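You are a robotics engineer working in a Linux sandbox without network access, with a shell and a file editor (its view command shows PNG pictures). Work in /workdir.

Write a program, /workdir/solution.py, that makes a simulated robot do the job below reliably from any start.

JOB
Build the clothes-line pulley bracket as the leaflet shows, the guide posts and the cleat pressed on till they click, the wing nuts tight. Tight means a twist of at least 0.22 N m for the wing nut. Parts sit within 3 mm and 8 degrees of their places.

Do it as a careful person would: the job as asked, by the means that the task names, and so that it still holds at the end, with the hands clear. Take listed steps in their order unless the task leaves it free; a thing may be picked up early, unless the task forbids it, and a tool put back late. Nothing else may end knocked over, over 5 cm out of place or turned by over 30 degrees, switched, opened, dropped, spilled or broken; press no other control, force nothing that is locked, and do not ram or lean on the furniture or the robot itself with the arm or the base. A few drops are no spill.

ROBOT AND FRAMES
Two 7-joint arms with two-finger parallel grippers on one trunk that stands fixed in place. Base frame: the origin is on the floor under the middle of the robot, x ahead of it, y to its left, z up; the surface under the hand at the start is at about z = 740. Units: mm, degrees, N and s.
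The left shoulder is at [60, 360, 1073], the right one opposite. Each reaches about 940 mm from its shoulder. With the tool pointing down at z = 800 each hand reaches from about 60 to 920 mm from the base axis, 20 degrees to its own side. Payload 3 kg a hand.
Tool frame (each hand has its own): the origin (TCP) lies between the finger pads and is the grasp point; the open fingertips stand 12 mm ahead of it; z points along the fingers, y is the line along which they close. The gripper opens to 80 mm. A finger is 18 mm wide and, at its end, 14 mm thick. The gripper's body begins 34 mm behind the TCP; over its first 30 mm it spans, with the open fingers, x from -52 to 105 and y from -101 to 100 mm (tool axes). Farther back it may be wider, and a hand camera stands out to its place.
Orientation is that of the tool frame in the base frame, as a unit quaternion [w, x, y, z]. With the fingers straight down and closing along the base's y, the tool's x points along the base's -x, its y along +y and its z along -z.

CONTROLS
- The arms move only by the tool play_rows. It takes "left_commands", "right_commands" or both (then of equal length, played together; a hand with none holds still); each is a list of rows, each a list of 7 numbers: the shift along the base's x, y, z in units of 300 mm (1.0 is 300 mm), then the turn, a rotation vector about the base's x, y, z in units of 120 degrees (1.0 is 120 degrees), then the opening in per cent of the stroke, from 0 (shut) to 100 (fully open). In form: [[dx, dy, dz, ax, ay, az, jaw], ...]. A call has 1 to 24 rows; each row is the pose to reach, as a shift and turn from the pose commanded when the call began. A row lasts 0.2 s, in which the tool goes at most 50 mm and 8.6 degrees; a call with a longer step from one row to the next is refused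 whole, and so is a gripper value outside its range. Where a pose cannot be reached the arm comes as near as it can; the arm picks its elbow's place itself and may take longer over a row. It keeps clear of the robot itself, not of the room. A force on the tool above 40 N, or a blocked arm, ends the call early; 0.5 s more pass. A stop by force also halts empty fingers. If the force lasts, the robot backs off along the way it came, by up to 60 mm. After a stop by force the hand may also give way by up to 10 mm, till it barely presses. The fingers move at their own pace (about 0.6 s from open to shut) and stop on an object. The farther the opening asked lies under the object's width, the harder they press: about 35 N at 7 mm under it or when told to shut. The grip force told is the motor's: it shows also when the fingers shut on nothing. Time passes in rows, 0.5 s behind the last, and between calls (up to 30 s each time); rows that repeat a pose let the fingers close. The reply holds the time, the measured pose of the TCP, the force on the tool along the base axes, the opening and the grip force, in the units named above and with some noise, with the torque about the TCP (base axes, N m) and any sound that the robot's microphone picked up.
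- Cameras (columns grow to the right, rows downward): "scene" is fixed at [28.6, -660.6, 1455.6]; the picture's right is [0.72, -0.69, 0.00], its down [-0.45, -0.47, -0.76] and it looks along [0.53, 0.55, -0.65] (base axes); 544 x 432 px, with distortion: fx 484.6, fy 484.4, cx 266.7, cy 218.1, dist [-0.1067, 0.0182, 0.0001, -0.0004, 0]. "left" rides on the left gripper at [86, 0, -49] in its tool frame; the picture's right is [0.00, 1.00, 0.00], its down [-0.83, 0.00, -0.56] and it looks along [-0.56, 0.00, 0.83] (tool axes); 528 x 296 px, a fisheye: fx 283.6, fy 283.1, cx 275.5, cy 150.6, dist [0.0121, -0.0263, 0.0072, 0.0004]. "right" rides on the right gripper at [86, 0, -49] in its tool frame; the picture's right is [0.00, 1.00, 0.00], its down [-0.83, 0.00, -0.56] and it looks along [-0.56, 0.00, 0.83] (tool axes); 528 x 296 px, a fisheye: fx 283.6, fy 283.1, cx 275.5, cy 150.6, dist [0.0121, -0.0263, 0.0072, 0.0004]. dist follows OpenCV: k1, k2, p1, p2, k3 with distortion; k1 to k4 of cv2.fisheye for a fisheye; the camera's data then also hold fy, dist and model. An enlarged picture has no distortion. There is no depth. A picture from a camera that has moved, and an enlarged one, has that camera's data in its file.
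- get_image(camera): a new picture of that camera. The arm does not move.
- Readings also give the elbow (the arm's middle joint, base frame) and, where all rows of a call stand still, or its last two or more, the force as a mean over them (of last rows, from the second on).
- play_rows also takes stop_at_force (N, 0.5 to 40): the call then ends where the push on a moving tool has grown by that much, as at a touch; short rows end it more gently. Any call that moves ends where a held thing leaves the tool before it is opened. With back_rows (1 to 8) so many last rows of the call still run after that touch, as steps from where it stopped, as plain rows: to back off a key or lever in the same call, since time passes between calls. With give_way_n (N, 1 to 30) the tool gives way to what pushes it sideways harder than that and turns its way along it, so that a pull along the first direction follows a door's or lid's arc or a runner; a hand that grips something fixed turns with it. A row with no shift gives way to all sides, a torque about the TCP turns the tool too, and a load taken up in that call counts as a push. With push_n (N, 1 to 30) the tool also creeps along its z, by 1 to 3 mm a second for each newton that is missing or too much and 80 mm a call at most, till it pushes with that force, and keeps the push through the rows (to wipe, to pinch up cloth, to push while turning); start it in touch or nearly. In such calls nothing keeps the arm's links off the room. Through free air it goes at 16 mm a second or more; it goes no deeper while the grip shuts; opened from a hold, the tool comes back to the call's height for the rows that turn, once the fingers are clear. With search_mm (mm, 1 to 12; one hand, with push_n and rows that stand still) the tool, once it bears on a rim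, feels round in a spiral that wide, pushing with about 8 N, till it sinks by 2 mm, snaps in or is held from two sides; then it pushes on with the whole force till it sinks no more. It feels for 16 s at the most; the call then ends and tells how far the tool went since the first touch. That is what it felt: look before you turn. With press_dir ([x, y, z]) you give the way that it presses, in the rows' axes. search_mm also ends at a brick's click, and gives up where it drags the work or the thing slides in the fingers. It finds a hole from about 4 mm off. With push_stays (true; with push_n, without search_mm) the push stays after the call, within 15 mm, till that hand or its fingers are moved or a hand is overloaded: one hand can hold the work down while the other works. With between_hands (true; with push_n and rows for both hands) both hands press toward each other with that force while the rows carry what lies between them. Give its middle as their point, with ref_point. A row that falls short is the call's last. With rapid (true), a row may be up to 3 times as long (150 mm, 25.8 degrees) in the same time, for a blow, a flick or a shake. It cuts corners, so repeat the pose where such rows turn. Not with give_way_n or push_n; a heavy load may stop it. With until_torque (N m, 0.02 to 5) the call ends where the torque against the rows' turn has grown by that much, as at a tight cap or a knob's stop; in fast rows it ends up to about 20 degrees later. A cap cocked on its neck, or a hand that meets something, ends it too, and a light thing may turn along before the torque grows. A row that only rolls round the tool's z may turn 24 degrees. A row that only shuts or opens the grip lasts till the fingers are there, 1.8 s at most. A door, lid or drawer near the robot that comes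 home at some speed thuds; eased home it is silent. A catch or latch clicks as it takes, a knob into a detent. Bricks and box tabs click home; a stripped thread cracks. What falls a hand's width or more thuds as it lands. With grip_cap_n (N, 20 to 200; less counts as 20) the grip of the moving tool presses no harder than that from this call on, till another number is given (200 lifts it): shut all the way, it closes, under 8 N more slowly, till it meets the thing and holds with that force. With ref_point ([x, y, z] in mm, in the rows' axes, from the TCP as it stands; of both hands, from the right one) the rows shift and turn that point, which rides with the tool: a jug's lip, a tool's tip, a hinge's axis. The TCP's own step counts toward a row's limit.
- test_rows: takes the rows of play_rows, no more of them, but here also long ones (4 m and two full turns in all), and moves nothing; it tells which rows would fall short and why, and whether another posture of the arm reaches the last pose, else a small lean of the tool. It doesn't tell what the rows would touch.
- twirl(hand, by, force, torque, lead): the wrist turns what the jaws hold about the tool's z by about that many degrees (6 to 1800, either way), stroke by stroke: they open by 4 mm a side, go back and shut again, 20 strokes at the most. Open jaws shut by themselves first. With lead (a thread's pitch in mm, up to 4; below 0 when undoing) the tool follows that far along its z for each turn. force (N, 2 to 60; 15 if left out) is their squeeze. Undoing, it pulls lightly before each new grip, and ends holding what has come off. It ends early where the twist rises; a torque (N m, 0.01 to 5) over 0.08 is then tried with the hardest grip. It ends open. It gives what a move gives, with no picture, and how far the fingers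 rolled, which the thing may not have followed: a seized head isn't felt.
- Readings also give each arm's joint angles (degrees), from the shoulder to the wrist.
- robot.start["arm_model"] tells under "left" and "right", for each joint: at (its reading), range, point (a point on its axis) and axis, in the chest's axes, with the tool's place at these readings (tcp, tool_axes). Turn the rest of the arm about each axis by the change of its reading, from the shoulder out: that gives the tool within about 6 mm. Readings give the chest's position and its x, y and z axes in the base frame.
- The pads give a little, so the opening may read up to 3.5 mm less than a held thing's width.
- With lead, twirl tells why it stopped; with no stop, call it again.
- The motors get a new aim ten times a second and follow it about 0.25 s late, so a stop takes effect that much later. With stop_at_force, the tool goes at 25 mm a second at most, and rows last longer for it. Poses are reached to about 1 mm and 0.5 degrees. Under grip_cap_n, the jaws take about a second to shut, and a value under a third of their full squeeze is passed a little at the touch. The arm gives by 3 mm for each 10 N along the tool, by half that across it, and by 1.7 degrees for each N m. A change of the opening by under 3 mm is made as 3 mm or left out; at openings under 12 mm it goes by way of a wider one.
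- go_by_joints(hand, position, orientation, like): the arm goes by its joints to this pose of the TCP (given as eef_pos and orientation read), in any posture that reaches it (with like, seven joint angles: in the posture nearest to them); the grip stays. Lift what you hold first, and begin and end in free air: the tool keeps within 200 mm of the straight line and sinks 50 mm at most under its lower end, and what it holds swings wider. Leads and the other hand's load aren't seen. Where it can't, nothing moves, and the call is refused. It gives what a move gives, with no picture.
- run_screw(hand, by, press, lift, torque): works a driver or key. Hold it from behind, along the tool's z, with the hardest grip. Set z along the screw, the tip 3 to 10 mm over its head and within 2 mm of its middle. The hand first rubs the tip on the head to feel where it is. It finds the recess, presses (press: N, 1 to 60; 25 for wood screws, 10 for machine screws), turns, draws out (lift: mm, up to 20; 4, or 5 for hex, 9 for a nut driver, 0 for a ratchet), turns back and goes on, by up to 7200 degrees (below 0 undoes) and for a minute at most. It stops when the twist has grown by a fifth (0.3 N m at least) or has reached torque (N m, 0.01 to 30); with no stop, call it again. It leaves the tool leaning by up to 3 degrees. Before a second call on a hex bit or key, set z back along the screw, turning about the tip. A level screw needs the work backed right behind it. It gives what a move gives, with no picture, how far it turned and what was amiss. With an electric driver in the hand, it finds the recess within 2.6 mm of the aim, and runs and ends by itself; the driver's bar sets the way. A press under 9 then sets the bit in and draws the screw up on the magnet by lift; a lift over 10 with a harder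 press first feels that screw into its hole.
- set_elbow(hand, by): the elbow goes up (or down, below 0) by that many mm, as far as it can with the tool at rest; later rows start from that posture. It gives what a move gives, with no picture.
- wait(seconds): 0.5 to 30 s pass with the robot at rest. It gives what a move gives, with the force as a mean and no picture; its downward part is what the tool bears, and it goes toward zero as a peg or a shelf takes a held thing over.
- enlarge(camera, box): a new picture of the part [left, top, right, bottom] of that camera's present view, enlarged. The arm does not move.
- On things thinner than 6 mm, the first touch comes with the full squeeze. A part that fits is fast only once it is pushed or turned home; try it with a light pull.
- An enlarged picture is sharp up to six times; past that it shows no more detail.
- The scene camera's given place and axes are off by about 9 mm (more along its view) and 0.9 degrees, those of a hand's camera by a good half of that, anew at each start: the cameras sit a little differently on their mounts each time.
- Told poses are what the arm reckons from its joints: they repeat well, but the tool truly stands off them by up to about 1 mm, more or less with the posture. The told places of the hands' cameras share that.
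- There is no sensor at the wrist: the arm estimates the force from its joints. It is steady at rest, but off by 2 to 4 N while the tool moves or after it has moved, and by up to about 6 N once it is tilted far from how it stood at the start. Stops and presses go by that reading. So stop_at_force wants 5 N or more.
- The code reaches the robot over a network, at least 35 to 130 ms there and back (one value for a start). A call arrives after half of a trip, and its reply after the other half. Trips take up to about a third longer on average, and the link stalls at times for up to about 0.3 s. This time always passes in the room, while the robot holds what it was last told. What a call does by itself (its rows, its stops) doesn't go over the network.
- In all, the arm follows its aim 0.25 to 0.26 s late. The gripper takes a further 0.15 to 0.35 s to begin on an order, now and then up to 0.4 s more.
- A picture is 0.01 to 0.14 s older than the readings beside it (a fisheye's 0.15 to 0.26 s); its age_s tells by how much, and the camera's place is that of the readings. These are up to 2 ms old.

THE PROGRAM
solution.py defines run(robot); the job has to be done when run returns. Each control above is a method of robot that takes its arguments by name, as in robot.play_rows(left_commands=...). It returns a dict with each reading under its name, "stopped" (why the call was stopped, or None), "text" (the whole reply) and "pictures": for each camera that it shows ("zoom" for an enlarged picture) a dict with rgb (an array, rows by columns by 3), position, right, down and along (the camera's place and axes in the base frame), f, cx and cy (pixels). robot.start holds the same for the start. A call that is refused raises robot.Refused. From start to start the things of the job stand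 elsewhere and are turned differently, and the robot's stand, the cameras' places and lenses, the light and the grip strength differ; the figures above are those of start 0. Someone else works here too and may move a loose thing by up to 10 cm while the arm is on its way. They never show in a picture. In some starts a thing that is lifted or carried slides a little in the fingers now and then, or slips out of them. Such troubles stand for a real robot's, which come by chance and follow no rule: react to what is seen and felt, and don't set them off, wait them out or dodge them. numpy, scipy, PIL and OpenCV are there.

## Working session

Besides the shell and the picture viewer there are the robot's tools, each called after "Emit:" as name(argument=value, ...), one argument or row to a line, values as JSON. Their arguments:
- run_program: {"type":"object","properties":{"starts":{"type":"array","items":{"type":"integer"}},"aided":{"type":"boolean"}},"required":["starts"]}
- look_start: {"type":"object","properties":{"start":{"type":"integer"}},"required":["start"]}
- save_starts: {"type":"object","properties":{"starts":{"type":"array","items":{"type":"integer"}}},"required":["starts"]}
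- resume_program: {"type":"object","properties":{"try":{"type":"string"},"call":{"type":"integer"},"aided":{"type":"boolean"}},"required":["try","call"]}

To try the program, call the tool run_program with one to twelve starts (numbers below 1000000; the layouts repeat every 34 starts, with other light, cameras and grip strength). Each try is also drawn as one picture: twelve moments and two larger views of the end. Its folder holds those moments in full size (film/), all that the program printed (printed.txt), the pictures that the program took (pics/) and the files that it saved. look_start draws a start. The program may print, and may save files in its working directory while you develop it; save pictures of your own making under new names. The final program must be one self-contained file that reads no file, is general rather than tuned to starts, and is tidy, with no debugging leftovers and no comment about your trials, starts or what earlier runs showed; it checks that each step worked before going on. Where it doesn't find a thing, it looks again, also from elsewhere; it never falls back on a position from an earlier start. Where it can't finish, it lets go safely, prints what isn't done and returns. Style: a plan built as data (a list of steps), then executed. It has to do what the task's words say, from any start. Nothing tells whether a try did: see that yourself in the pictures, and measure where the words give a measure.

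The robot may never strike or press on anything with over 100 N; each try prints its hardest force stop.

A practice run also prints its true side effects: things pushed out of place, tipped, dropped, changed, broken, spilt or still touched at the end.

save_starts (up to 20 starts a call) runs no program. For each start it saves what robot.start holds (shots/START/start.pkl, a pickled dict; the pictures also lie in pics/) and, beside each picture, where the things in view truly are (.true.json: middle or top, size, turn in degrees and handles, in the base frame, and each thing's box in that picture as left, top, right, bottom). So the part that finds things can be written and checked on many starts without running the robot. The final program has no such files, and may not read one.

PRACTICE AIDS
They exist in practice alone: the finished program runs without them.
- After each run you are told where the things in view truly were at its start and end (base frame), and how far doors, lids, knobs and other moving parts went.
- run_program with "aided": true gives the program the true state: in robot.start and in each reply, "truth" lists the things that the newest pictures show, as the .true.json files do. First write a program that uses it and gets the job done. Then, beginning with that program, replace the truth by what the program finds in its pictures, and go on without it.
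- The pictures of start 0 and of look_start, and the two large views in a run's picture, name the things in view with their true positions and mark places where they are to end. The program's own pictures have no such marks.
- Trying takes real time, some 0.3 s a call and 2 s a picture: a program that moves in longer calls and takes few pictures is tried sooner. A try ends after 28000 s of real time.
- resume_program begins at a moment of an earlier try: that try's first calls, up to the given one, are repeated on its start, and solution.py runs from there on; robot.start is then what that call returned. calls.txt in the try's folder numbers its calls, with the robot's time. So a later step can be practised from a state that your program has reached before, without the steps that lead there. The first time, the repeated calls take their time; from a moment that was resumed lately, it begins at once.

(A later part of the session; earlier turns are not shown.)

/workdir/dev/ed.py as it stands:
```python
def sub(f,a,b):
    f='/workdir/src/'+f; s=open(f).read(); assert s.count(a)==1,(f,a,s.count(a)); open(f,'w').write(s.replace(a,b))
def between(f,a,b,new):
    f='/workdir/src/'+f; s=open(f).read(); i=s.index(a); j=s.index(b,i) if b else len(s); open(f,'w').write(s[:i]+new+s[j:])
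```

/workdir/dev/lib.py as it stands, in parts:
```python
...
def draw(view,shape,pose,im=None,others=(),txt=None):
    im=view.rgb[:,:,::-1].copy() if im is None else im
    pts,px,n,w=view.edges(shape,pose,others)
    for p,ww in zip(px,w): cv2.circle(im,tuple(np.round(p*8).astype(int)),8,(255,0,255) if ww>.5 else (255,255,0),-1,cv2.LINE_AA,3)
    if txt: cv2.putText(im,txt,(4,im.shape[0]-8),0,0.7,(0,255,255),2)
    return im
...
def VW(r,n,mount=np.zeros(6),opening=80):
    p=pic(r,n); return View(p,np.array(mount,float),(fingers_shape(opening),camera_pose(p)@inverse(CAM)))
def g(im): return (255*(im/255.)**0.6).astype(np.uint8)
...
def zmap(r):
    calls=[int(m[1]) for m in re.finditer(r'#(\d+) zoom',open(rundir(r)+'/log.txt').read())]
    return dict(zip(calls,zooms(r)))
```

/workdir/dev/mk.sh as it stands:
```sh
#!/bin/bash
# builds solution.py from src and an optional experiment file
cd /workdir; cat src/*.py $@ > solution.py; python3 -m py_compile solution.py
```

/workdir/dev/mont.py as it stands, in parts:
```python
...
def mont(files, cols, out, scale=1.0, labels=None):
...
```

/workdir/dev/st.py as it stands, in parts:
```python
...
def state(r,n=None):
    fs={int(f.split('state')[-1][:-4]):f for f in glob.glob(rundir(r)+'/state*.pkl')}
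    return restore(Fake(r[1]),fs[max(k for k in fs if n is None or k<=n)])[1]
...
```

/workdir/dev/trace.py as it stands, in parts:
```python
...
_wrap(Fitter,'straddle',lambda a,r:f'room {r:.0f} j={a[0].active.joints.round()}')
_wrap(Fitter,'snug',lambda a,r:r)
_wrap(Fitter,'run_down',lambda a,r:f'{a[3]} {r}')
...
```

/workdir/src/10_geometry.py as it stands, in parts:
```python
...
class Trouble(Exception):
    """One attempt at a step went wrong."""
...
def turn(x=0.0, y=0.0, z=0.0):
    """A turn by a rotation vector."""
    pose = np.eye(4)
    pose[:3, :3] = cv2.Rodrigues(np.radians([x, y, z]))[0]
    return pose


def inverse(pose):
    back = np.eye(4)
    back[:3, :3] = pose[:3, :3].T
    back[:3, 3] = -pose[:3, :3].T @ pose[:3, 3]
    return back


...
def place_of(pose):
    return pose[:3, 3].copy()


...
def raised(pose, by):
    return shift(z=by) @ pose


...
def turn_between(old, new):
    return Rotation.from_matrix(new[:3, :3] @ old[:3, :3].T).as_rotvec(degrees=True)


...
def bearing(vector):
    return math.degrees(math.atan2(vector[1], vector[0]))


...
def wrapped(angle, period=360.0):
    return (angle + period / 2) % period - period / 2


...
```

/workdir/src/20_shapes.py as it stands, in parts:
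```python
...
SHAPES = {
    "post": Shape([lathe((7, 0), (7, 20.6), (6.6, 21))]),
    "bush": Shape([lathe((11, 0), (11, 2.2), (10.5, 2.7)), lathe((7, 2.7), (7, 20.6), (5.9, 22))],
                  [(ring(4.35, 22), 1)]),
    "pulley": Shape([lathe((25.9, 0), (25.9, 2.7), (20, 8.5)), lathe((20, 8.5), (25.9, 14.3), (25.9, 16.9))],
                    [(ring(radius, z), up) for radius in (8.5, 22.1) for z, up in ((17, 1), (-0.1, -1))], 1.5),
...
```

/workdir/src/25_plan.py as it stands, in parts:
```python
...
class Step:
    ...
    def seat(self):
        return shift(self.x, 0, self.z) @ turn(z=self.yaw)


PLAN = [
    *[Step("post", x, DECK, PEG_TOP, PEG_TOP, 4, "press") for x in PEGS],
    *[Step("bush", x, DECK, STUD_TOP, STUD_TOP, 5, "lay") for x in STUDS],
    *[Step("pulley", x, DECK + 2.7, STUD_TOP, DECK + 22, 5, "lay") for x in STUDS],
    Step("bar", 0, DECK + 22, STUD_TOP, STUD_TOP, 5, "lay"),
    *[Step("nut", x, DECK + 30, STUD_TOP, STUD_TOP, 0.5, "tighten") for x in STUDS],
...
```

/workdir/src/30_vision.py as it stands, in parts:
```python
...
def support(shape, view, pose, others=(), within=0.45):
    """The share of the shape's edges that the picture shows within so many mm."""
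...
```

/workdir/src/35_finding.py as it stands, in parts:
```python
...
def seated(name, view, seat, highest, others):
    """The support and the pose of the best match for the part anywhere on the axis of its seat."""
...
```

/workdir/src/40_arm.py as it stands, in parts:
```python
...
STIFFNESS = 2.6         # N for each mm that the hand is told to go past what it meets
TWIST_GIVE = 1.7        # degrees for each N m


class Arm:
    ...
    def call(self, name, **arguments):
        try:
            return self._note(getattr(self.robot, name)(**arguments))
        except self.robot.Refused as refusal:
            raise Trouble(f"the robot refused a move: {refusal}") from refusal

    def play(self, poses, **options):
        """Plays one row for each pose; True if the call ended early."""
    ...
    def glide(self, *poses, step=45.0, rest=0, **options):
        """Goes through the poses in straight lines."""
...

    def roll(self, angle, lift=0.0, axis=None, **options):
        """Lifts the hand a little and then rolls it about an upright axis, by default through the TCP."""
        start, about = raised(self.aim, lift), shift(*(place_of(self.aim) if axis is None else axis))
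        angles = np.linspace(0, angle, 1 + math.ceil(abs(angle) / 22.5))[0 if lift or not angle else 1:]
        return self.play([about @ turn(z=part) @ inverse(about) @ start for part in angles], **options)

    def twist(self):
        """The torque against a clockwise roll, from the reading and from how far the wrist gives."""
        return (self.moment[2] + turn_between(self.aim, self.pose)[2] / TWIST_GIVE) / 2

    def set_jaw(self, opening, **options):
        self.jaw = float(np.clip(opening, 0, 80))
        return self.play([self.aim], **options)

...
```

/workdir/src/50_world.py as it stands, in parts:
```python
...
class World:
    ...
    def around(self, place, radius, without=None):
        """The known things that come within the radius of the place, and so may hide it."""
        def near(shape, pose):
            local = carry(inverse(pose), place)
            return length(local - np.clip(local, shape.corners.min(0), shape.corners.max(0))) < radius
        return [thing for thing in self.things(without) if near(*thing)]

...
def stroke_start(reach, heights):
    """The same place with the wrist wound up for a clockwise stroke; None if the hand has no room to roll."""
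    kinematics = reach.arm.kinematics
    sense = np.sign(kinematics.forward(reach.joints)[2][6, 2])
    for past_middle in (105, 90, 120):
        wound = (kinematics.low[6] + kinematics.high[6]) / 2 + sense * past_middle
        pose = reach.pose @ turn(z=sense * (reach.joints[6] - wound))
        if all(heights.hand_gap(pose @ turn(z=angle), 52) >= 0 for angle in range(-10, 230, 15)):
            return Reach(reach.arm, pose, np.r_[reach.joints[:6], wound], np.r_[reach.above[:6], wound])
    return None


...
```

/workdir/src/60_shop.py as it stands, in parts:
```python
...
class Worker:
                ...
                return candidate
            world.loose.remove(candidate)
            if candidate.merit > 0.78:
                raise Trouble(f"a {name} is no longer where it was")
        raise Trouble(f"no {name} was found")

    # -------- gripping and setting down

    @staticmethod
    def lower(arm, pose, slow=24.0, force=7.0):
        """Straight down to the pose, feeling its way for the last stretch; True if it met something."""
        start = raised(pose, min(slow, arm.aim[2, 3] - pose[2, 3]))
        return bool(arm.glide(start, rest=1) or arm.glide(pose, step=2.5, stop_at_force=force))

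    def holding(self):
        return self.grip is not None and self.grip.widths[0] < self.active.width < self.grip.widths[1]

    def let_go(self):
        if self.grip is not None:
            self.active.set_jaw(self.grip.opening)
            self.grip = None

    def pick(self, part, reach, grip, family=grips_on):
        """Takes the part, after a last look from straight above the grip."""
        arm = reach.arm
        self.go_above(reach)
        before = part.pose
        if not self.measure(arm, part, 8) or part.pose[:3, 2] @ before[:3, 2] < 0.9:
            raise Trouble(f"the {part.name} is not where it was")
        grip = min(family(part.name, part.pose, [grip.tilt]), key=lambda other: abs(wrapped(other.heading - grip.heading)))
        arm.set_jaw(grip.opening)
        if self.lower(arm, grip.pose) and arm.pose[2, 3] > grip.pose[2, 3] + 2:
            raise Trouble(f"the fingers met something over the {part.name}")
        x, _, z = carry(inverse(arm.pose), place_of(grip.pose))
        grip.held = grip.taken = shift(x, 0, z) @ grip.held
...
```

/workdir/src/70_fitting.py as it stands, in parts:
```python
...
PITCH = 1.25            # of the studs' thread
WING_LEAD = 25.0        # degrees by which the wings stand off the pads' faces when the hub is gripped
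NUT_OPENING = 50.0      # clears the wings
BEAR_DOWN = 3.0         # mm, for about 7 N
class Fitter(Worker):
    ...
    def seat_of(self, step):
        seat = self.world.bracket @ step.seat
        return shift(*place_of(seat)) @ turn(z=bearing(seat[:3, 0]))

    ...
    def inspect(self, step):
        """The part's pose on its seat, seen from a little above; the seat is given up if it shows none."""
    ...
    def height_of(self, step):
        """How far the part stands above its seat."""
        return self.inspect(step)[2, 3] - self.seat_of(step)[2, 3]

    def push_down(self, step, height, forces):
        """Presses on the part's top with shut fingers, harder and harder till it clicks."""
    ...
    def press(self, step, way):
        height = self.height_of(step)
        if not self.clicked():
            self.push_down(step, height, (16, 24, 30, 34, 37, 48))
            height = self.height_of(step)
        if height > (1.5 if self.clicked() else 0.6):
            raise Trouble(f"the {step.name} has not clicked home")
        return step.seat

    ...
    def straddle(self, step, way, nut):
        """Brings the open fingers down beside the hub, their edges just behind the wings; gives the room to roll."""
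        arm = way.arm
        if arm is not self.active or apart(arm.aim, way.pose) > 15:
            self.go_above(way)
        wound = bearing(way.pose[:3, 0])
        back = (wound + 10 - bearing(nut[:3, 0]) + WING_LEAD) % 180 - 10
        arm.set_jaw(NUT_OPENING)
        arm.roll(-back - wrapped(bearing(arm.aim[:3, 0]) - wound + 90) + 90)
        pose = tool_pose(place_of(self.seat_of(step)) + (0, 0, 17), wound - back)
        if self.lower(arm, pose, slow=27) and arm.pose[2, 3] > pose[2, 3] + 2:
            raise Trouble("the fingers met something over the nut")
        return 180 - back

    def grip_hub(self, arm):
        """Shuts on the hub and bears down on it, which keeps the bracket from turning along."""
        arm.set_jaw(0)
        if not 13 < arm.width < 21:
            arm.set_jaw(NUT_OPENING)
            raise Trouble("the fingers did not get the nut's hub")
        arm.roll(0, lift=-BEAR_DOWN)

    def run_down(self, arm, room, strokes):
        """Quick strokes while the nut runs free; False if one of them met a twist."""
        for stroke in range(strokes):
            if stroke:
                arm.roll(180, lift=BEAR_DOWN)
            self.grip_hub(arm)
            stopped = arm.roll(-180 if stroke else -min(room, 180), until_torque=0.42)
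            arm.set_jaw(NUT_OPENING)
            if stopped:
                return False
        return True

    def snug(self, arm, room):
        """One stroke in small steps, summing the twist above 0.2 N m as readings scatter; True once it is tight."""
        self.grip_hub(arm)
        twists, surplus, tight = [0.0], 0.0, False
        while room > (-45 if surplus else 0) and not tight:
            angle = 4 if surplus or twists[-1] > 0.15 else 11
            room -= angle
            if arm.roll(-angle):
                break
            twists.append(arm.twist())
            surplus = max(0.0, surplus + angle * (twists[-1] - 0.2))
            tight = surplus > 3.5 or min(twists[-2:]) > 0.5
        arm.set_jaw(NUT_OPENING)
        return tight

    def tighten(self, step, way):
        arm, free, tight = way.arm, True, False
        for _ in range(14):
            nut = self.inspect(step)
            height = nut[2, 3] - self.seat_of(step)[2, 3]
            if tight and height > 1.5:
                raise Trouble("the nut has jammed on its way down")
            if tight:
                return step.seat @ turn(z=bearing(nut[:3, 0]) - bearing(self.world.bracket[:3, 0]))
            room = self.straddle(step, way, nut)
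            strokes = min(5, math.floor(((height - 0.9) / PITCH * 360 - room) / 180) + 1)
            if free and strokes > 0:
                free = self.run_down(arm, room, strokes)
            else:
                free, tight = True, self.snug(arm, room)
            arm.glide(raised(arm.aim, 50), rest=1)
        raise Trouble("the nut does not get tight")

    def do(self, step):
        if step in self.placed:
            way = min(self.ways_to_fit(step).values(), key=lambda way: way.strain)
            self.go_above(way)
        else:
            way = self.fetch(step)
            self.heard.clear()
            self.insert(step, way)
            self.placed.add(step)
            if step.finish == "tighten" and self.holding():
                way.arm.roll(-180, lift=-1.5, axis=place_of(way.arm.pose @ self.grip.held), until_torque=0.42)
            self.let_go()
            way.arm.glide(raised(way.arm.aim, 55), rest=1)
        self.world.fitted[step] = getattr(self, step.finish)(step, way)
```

```bash
cd /workdir/dev; grep -i 'heard' ../runs/020_start0/log.txt | cut -c1-200 | head -5; cat > e1.py <<'E'
from ed import *
sub('40_arm.py','(self.moment[2] + turn_between(self.aim, self.pose)[2] / TWIST_GIVE) / 2','(self.moment[2] + (turn_between(self.aim, self.pose)[2] - ROLL_LAG) / TWIST_GIVE) / 2')
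sub('40_arm.py','''for each N m
''','''for each N m
ROLL_LAG = 0.25         # degrees by which a free roll stays behind its aim
''')
sub('50_world.py','range(-10, 230, 15)','range(-25, 230, 15)')
sub('70_fitting.py','back = (wound + 10 - bearing(nut[:3, 0]) + WING_LEAD) % 180 - 10','back = (wound + 25 - bearing(nut[:3, 0]) + WING_LEAD) % 180 - 25')
between('70_fitting.py','    def snug(self, arm, room):','    def do(self, step):','''    def snug(self, arm, room):
        """One stroke in small steps, summing the twist above 0.2 N m as readings scatter; True once the nut bears."""
        self.grip_hub(arm)
        twists, surplus, bears = [0.0], 0.0, False
        while room > (-45 if surplus else 0) and not bears:
            angle = 4 if surplus or twists[-1] > 0.15 else 11
            room -= angle
            if arm.roll(-angle):
                break
            twists.append(arm.twist())
            surplus = max(0.0, surplus + angle * (twists[-1] - 0.2))
            bears = surplus > 3 or min(twists[-2:]) > 0.5
        arm.set_jaw(NUT_OPENING)
        return bears

    def firm_up(self, arm, angle):
        """Leans on the work and turns the nut slowly on by about that angle; gives the twist that lasts."""
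        self.grip_hub(arm)
        for _ in range(6):
            if arm.force[2] > 16 or arm.roll(0, lift=-2):
                break
        for _ in range(round((angle + WING_SLACK) / 3)):
            if arm.roll(-3, rest=3) or arm.twist() > 1.0:
                break
        arm.call("wait", seconds=2)
        twist = arm.twist()
        arm.set_jaw(NUT_OPENING)
        return twist

    def nut_state(self, step):
        """The nut's pose, its height over its seat and its turn on the bracket."""
        nut = self.inspect(step)
        return nut, nut[2, 3] - self.seat_of(step)[2, 3], bearing(nut[:3, 0]) - bearing(self.world.bracket[:3, 0])

    def tighten(self, step, way):
        """Runs the nut down till it bears on the bar, and then turns it on till it is seen and felt to be tight."""
        arm, free, bearing_yaw, twist = way.arm, True, None, None
        for _ in range(18):
            nut, height, yaw = self.nut_state(step)
            beyond = 0.0 if bearing_yaw is None else wrapped(bearing_yaw - yaw - 45, 180) + 45
            if bearing_yaw is not None and height > 1.5:
                raise Trouble("the nut has jammed on its way down")
            if twist is not None and (twist > 0.7 or twist > LASTING_TWIST and beyond > FINAL_TURN - 8):
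                return step.seat @ turn(z=yaw)
            room = self.straddle(step, way, nut)
            strokes = min(5, math.floor(((height - 0.9) / PITCH * 360 - room) / 180) + 1)
            if bearing_yaw is not None and beyond < 70:
                twist = self.firm_up(arm, max(12.0, FINAL_TURN - beyond))
            elif free and strokes > 0:
                free = self.run_down(arm, room, strokes)
            else:
                free, bears = True, self.snug(arm, room)
            arm.glide(raised(arm.aim, 50), rest=1)
        raise Trouble("the nut does not get tight")

''')
# a clearer split: run down, then firm up
between('70_fitting.py','    def tighten(self, step, way):','    def do(self, step):','''    def run_home(self, step, way):
        """Screws the nut down till it bears on something."""
        arm, free = way.arm, True
        for _ in range(14):
            nut, height, _ = self.nut_state(step)
            room = self.straddle(step, way, nut)
            strokes = min(5, math.floor(((height - 0.9) / PITCH * 360 - room) / 180) + 1)
            if free and strokes > 0:
                free = self.run_down(arm, room, strokes)
            elif self.snug(arm, room):
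                return
            else:
                free = True
        raise Trouble("the nut does not come down")

    def tighten(self, step, way):
        """Turns the nut on from where it bears, till it is both seen and felt to be tight."""
        self.run_home(step, way)
        nut, height, first = self.nut_state(step)
        if height > 1.5:
            raise Trouble("the nut has jammed on its way down")
        beyond = 0.0
        for _ in range(3):
            self.straddle(step, way, nut)
            twist = self.firm_up(way.arm, max(12.0, FINAL_TURN - beyond))
            nut, _, yaw = self.nut_state(step)
            beyond = wrapped(first - yaw - 45, 180) + 45
            if twist > 2 * LASTING_TWIST or twist > LASTING_TWIST and beyond > FINAL_TURN - 8:
                return step.seat @ turn(z=yaw)
        raise Trouble("the nut does not get tight")

''')
sub('70_fitting.py','''            arm.set_jaw(NUT_OPENING)
            if stopped:
                return False
        return True
''','''            if stopped or stroke == strokes - 1:
                self.leave_nut(arm)
                return not stopped
            arm.set_jaw(NUT_OPENING)
''')
between('70_fitting.py','    def run_down(','    def snug(','''    @staticmethod
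    def leave_nut(arm):
        arm.set_jaw(NUT_OPENING)
        arm.glide(raised(arm.aim, 50), rest=1)

    def run_down(self, arm, room, strokes):
        """Quick strokes while the nut runs free; False if one of them met a twist."""
        self.grip_hub(arm)
        stopped = arm.roll(-min(room, 180), until_torque=0.42)
        while not stopped and strokes > 1:
            strokes -= 1
            arm.set_jaw(NUT_OPENING)
            arm.roll(180, lift=BEAR_DOWN)
            self.grip_hub(arm)
            stopped = arm.roll(-180, until_torque=0.42)
        self.leave_nut(arm)
        return not stopped

''')
sub('70_fitting.py','''        arm.set_jaw(NUT_OPENING)
        return bears''','''        self.leave_nut(arm)
        return bears''')
sub('70_fitting.py','''        twist = arm.twist()
        arm.set_jaw(NUT_OPENING)
''','''        twist = arm.twist()
        arm.roll(2)
        self.leave_nut(arm)
''')
sub('70_fitting.py','''            arm.set_jaw(NUT_OPENING)
            raise Trouble("the fingers did not get the nut's hub")''','''            self.leave_nut(arm)
            raise Trouble("the fingers did not get the nut's hub")''')
sub('70_fitting.py','''NUT_OPENING =''','''WING_SLACK = 10.0       # degrees of roll that are lost before the wings follow
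FINAL_TURN = 26.0       # degrees on from where the nut is felt to bear
LASTING_TWIST = 0.38    # N m; the 0.22 asked for, and a margin for the reading
NUT_OPENING =''')
sub('40_arm.py','def roll(self, angle, lift=0.0, axis=None, **options):','def roll(self, angle, lift=0.0, axis=None, rest=0, **options):')
sub('40_arm.py','''        return self.play([about @ turn(z=part) @ inverse(about) @ start for part in angles], **options)''','''        return self.play([about @ turn(z=part) @ inverse(about) @ start for part in [*angles, *[angle] * rest]],
                         **options)''')
E
python3 e1.py; sed -i "s/^_wrap(Fitter,'snug',lambda a,r:r)/&\n_wrap(Fitter,'firm_up',lambda a,r:f'{a[2]:.0f} lasting {r:.2f}')/" trace.py
cat > t4.py <<'E'
from st import *
r=(12,0); W=state(r,474); step=PLAN[11]; W.world.fitted.pop(step); arm=W.active; zm=zmap(r)
v=VW(r,zm[474],arm.mount,40); seat=W.seat_of(step); o=W.world.around(place_of(seat),70); s,p=seated('bar',v,seat,19,o); print(s,p[2,3]-seat[2,3])
print([round(support(SHAPES['bar'],v,raised(seat,z),o),2) for z in range(-2,20,1)])
mont([g(v.rgb[:,:,::-1]),draw(v,SHAPES['bar'],p,None,o)],2,'/workdir/a.png',1.3)
E
python3 t4.py
```

```text
   #1333 1887.2 r play5  p=[488.6, -188.9, 798.2] F=[-8.4, -2.2, 22.5] M=0.05 w=0.0 g=27.2  heard: snap stops so far: 1, the hardest at 40 N
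0.9384087972603563 1.0579358694956227
[0.79, 0.77, 0.75, 0.82, 0.68, 0.81, 0.77, 0.8, 0.81, 0.81, 0.65, 0.61, 0.44, 0.29, 0.33, 0.33, 0.28, 0.3, 0.29, 0.27, 0.25, 0.32]
```

View /workdir/a.png

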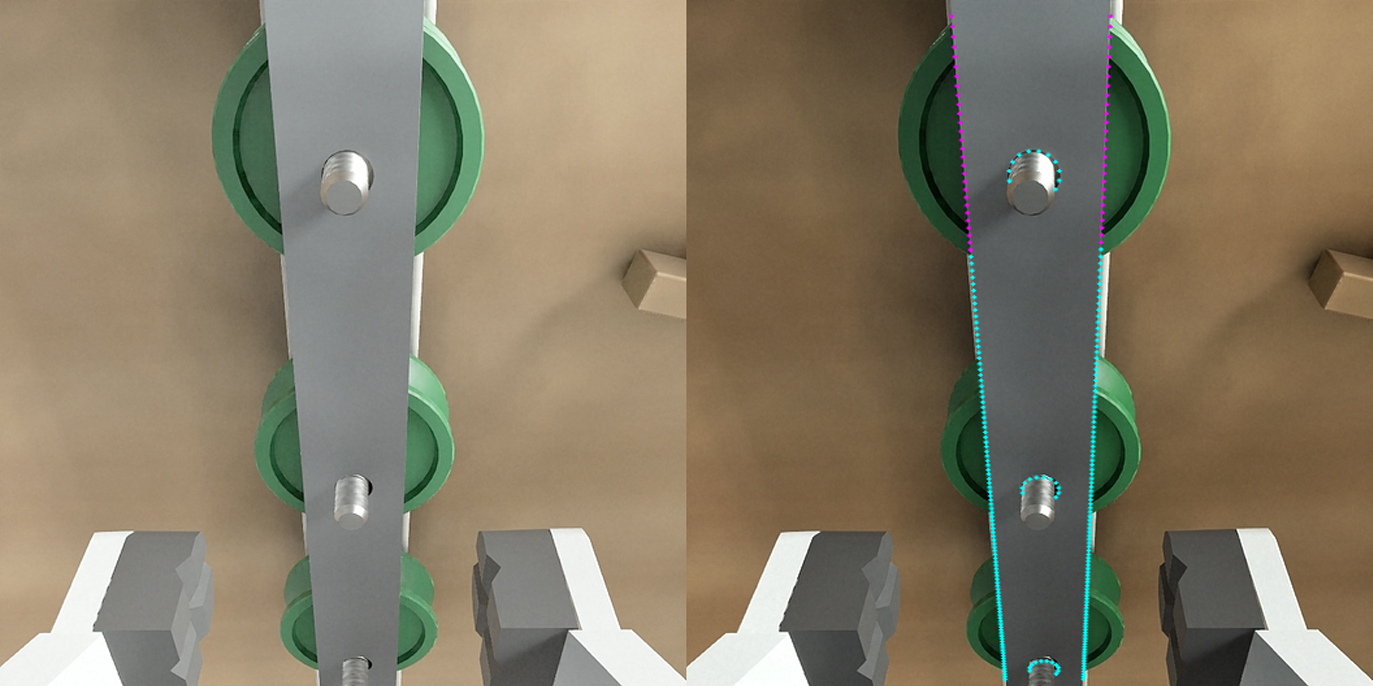

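```bash
cd /workdir/dev; cat > e1.py <<'E'
from ed import *
sub('70_fitting.py','''        height = self.height_of(step)
        if height > 2:
''','''        height = self.height_of(step)
        if step.name == "bar" and height > 2.5:
            self.push_down(step, height, (10, 16))
            height = self.height_of(step)
        if height > (3.5 if step.name == "bar" else 2):
''')
E
python3 e1.py; bash mk.sh dev/log.py dev/trace.py; df -h /workdir | tail -1; du -sh ../runs ../runs/020_start0; free -g | head -2
```

```text
/dev/vda        252G  2.3G   79G   3% /
758M	../runs
               total        used        free      shared  buff/cache   available
Mem:               3           0           3           0           0           3
```

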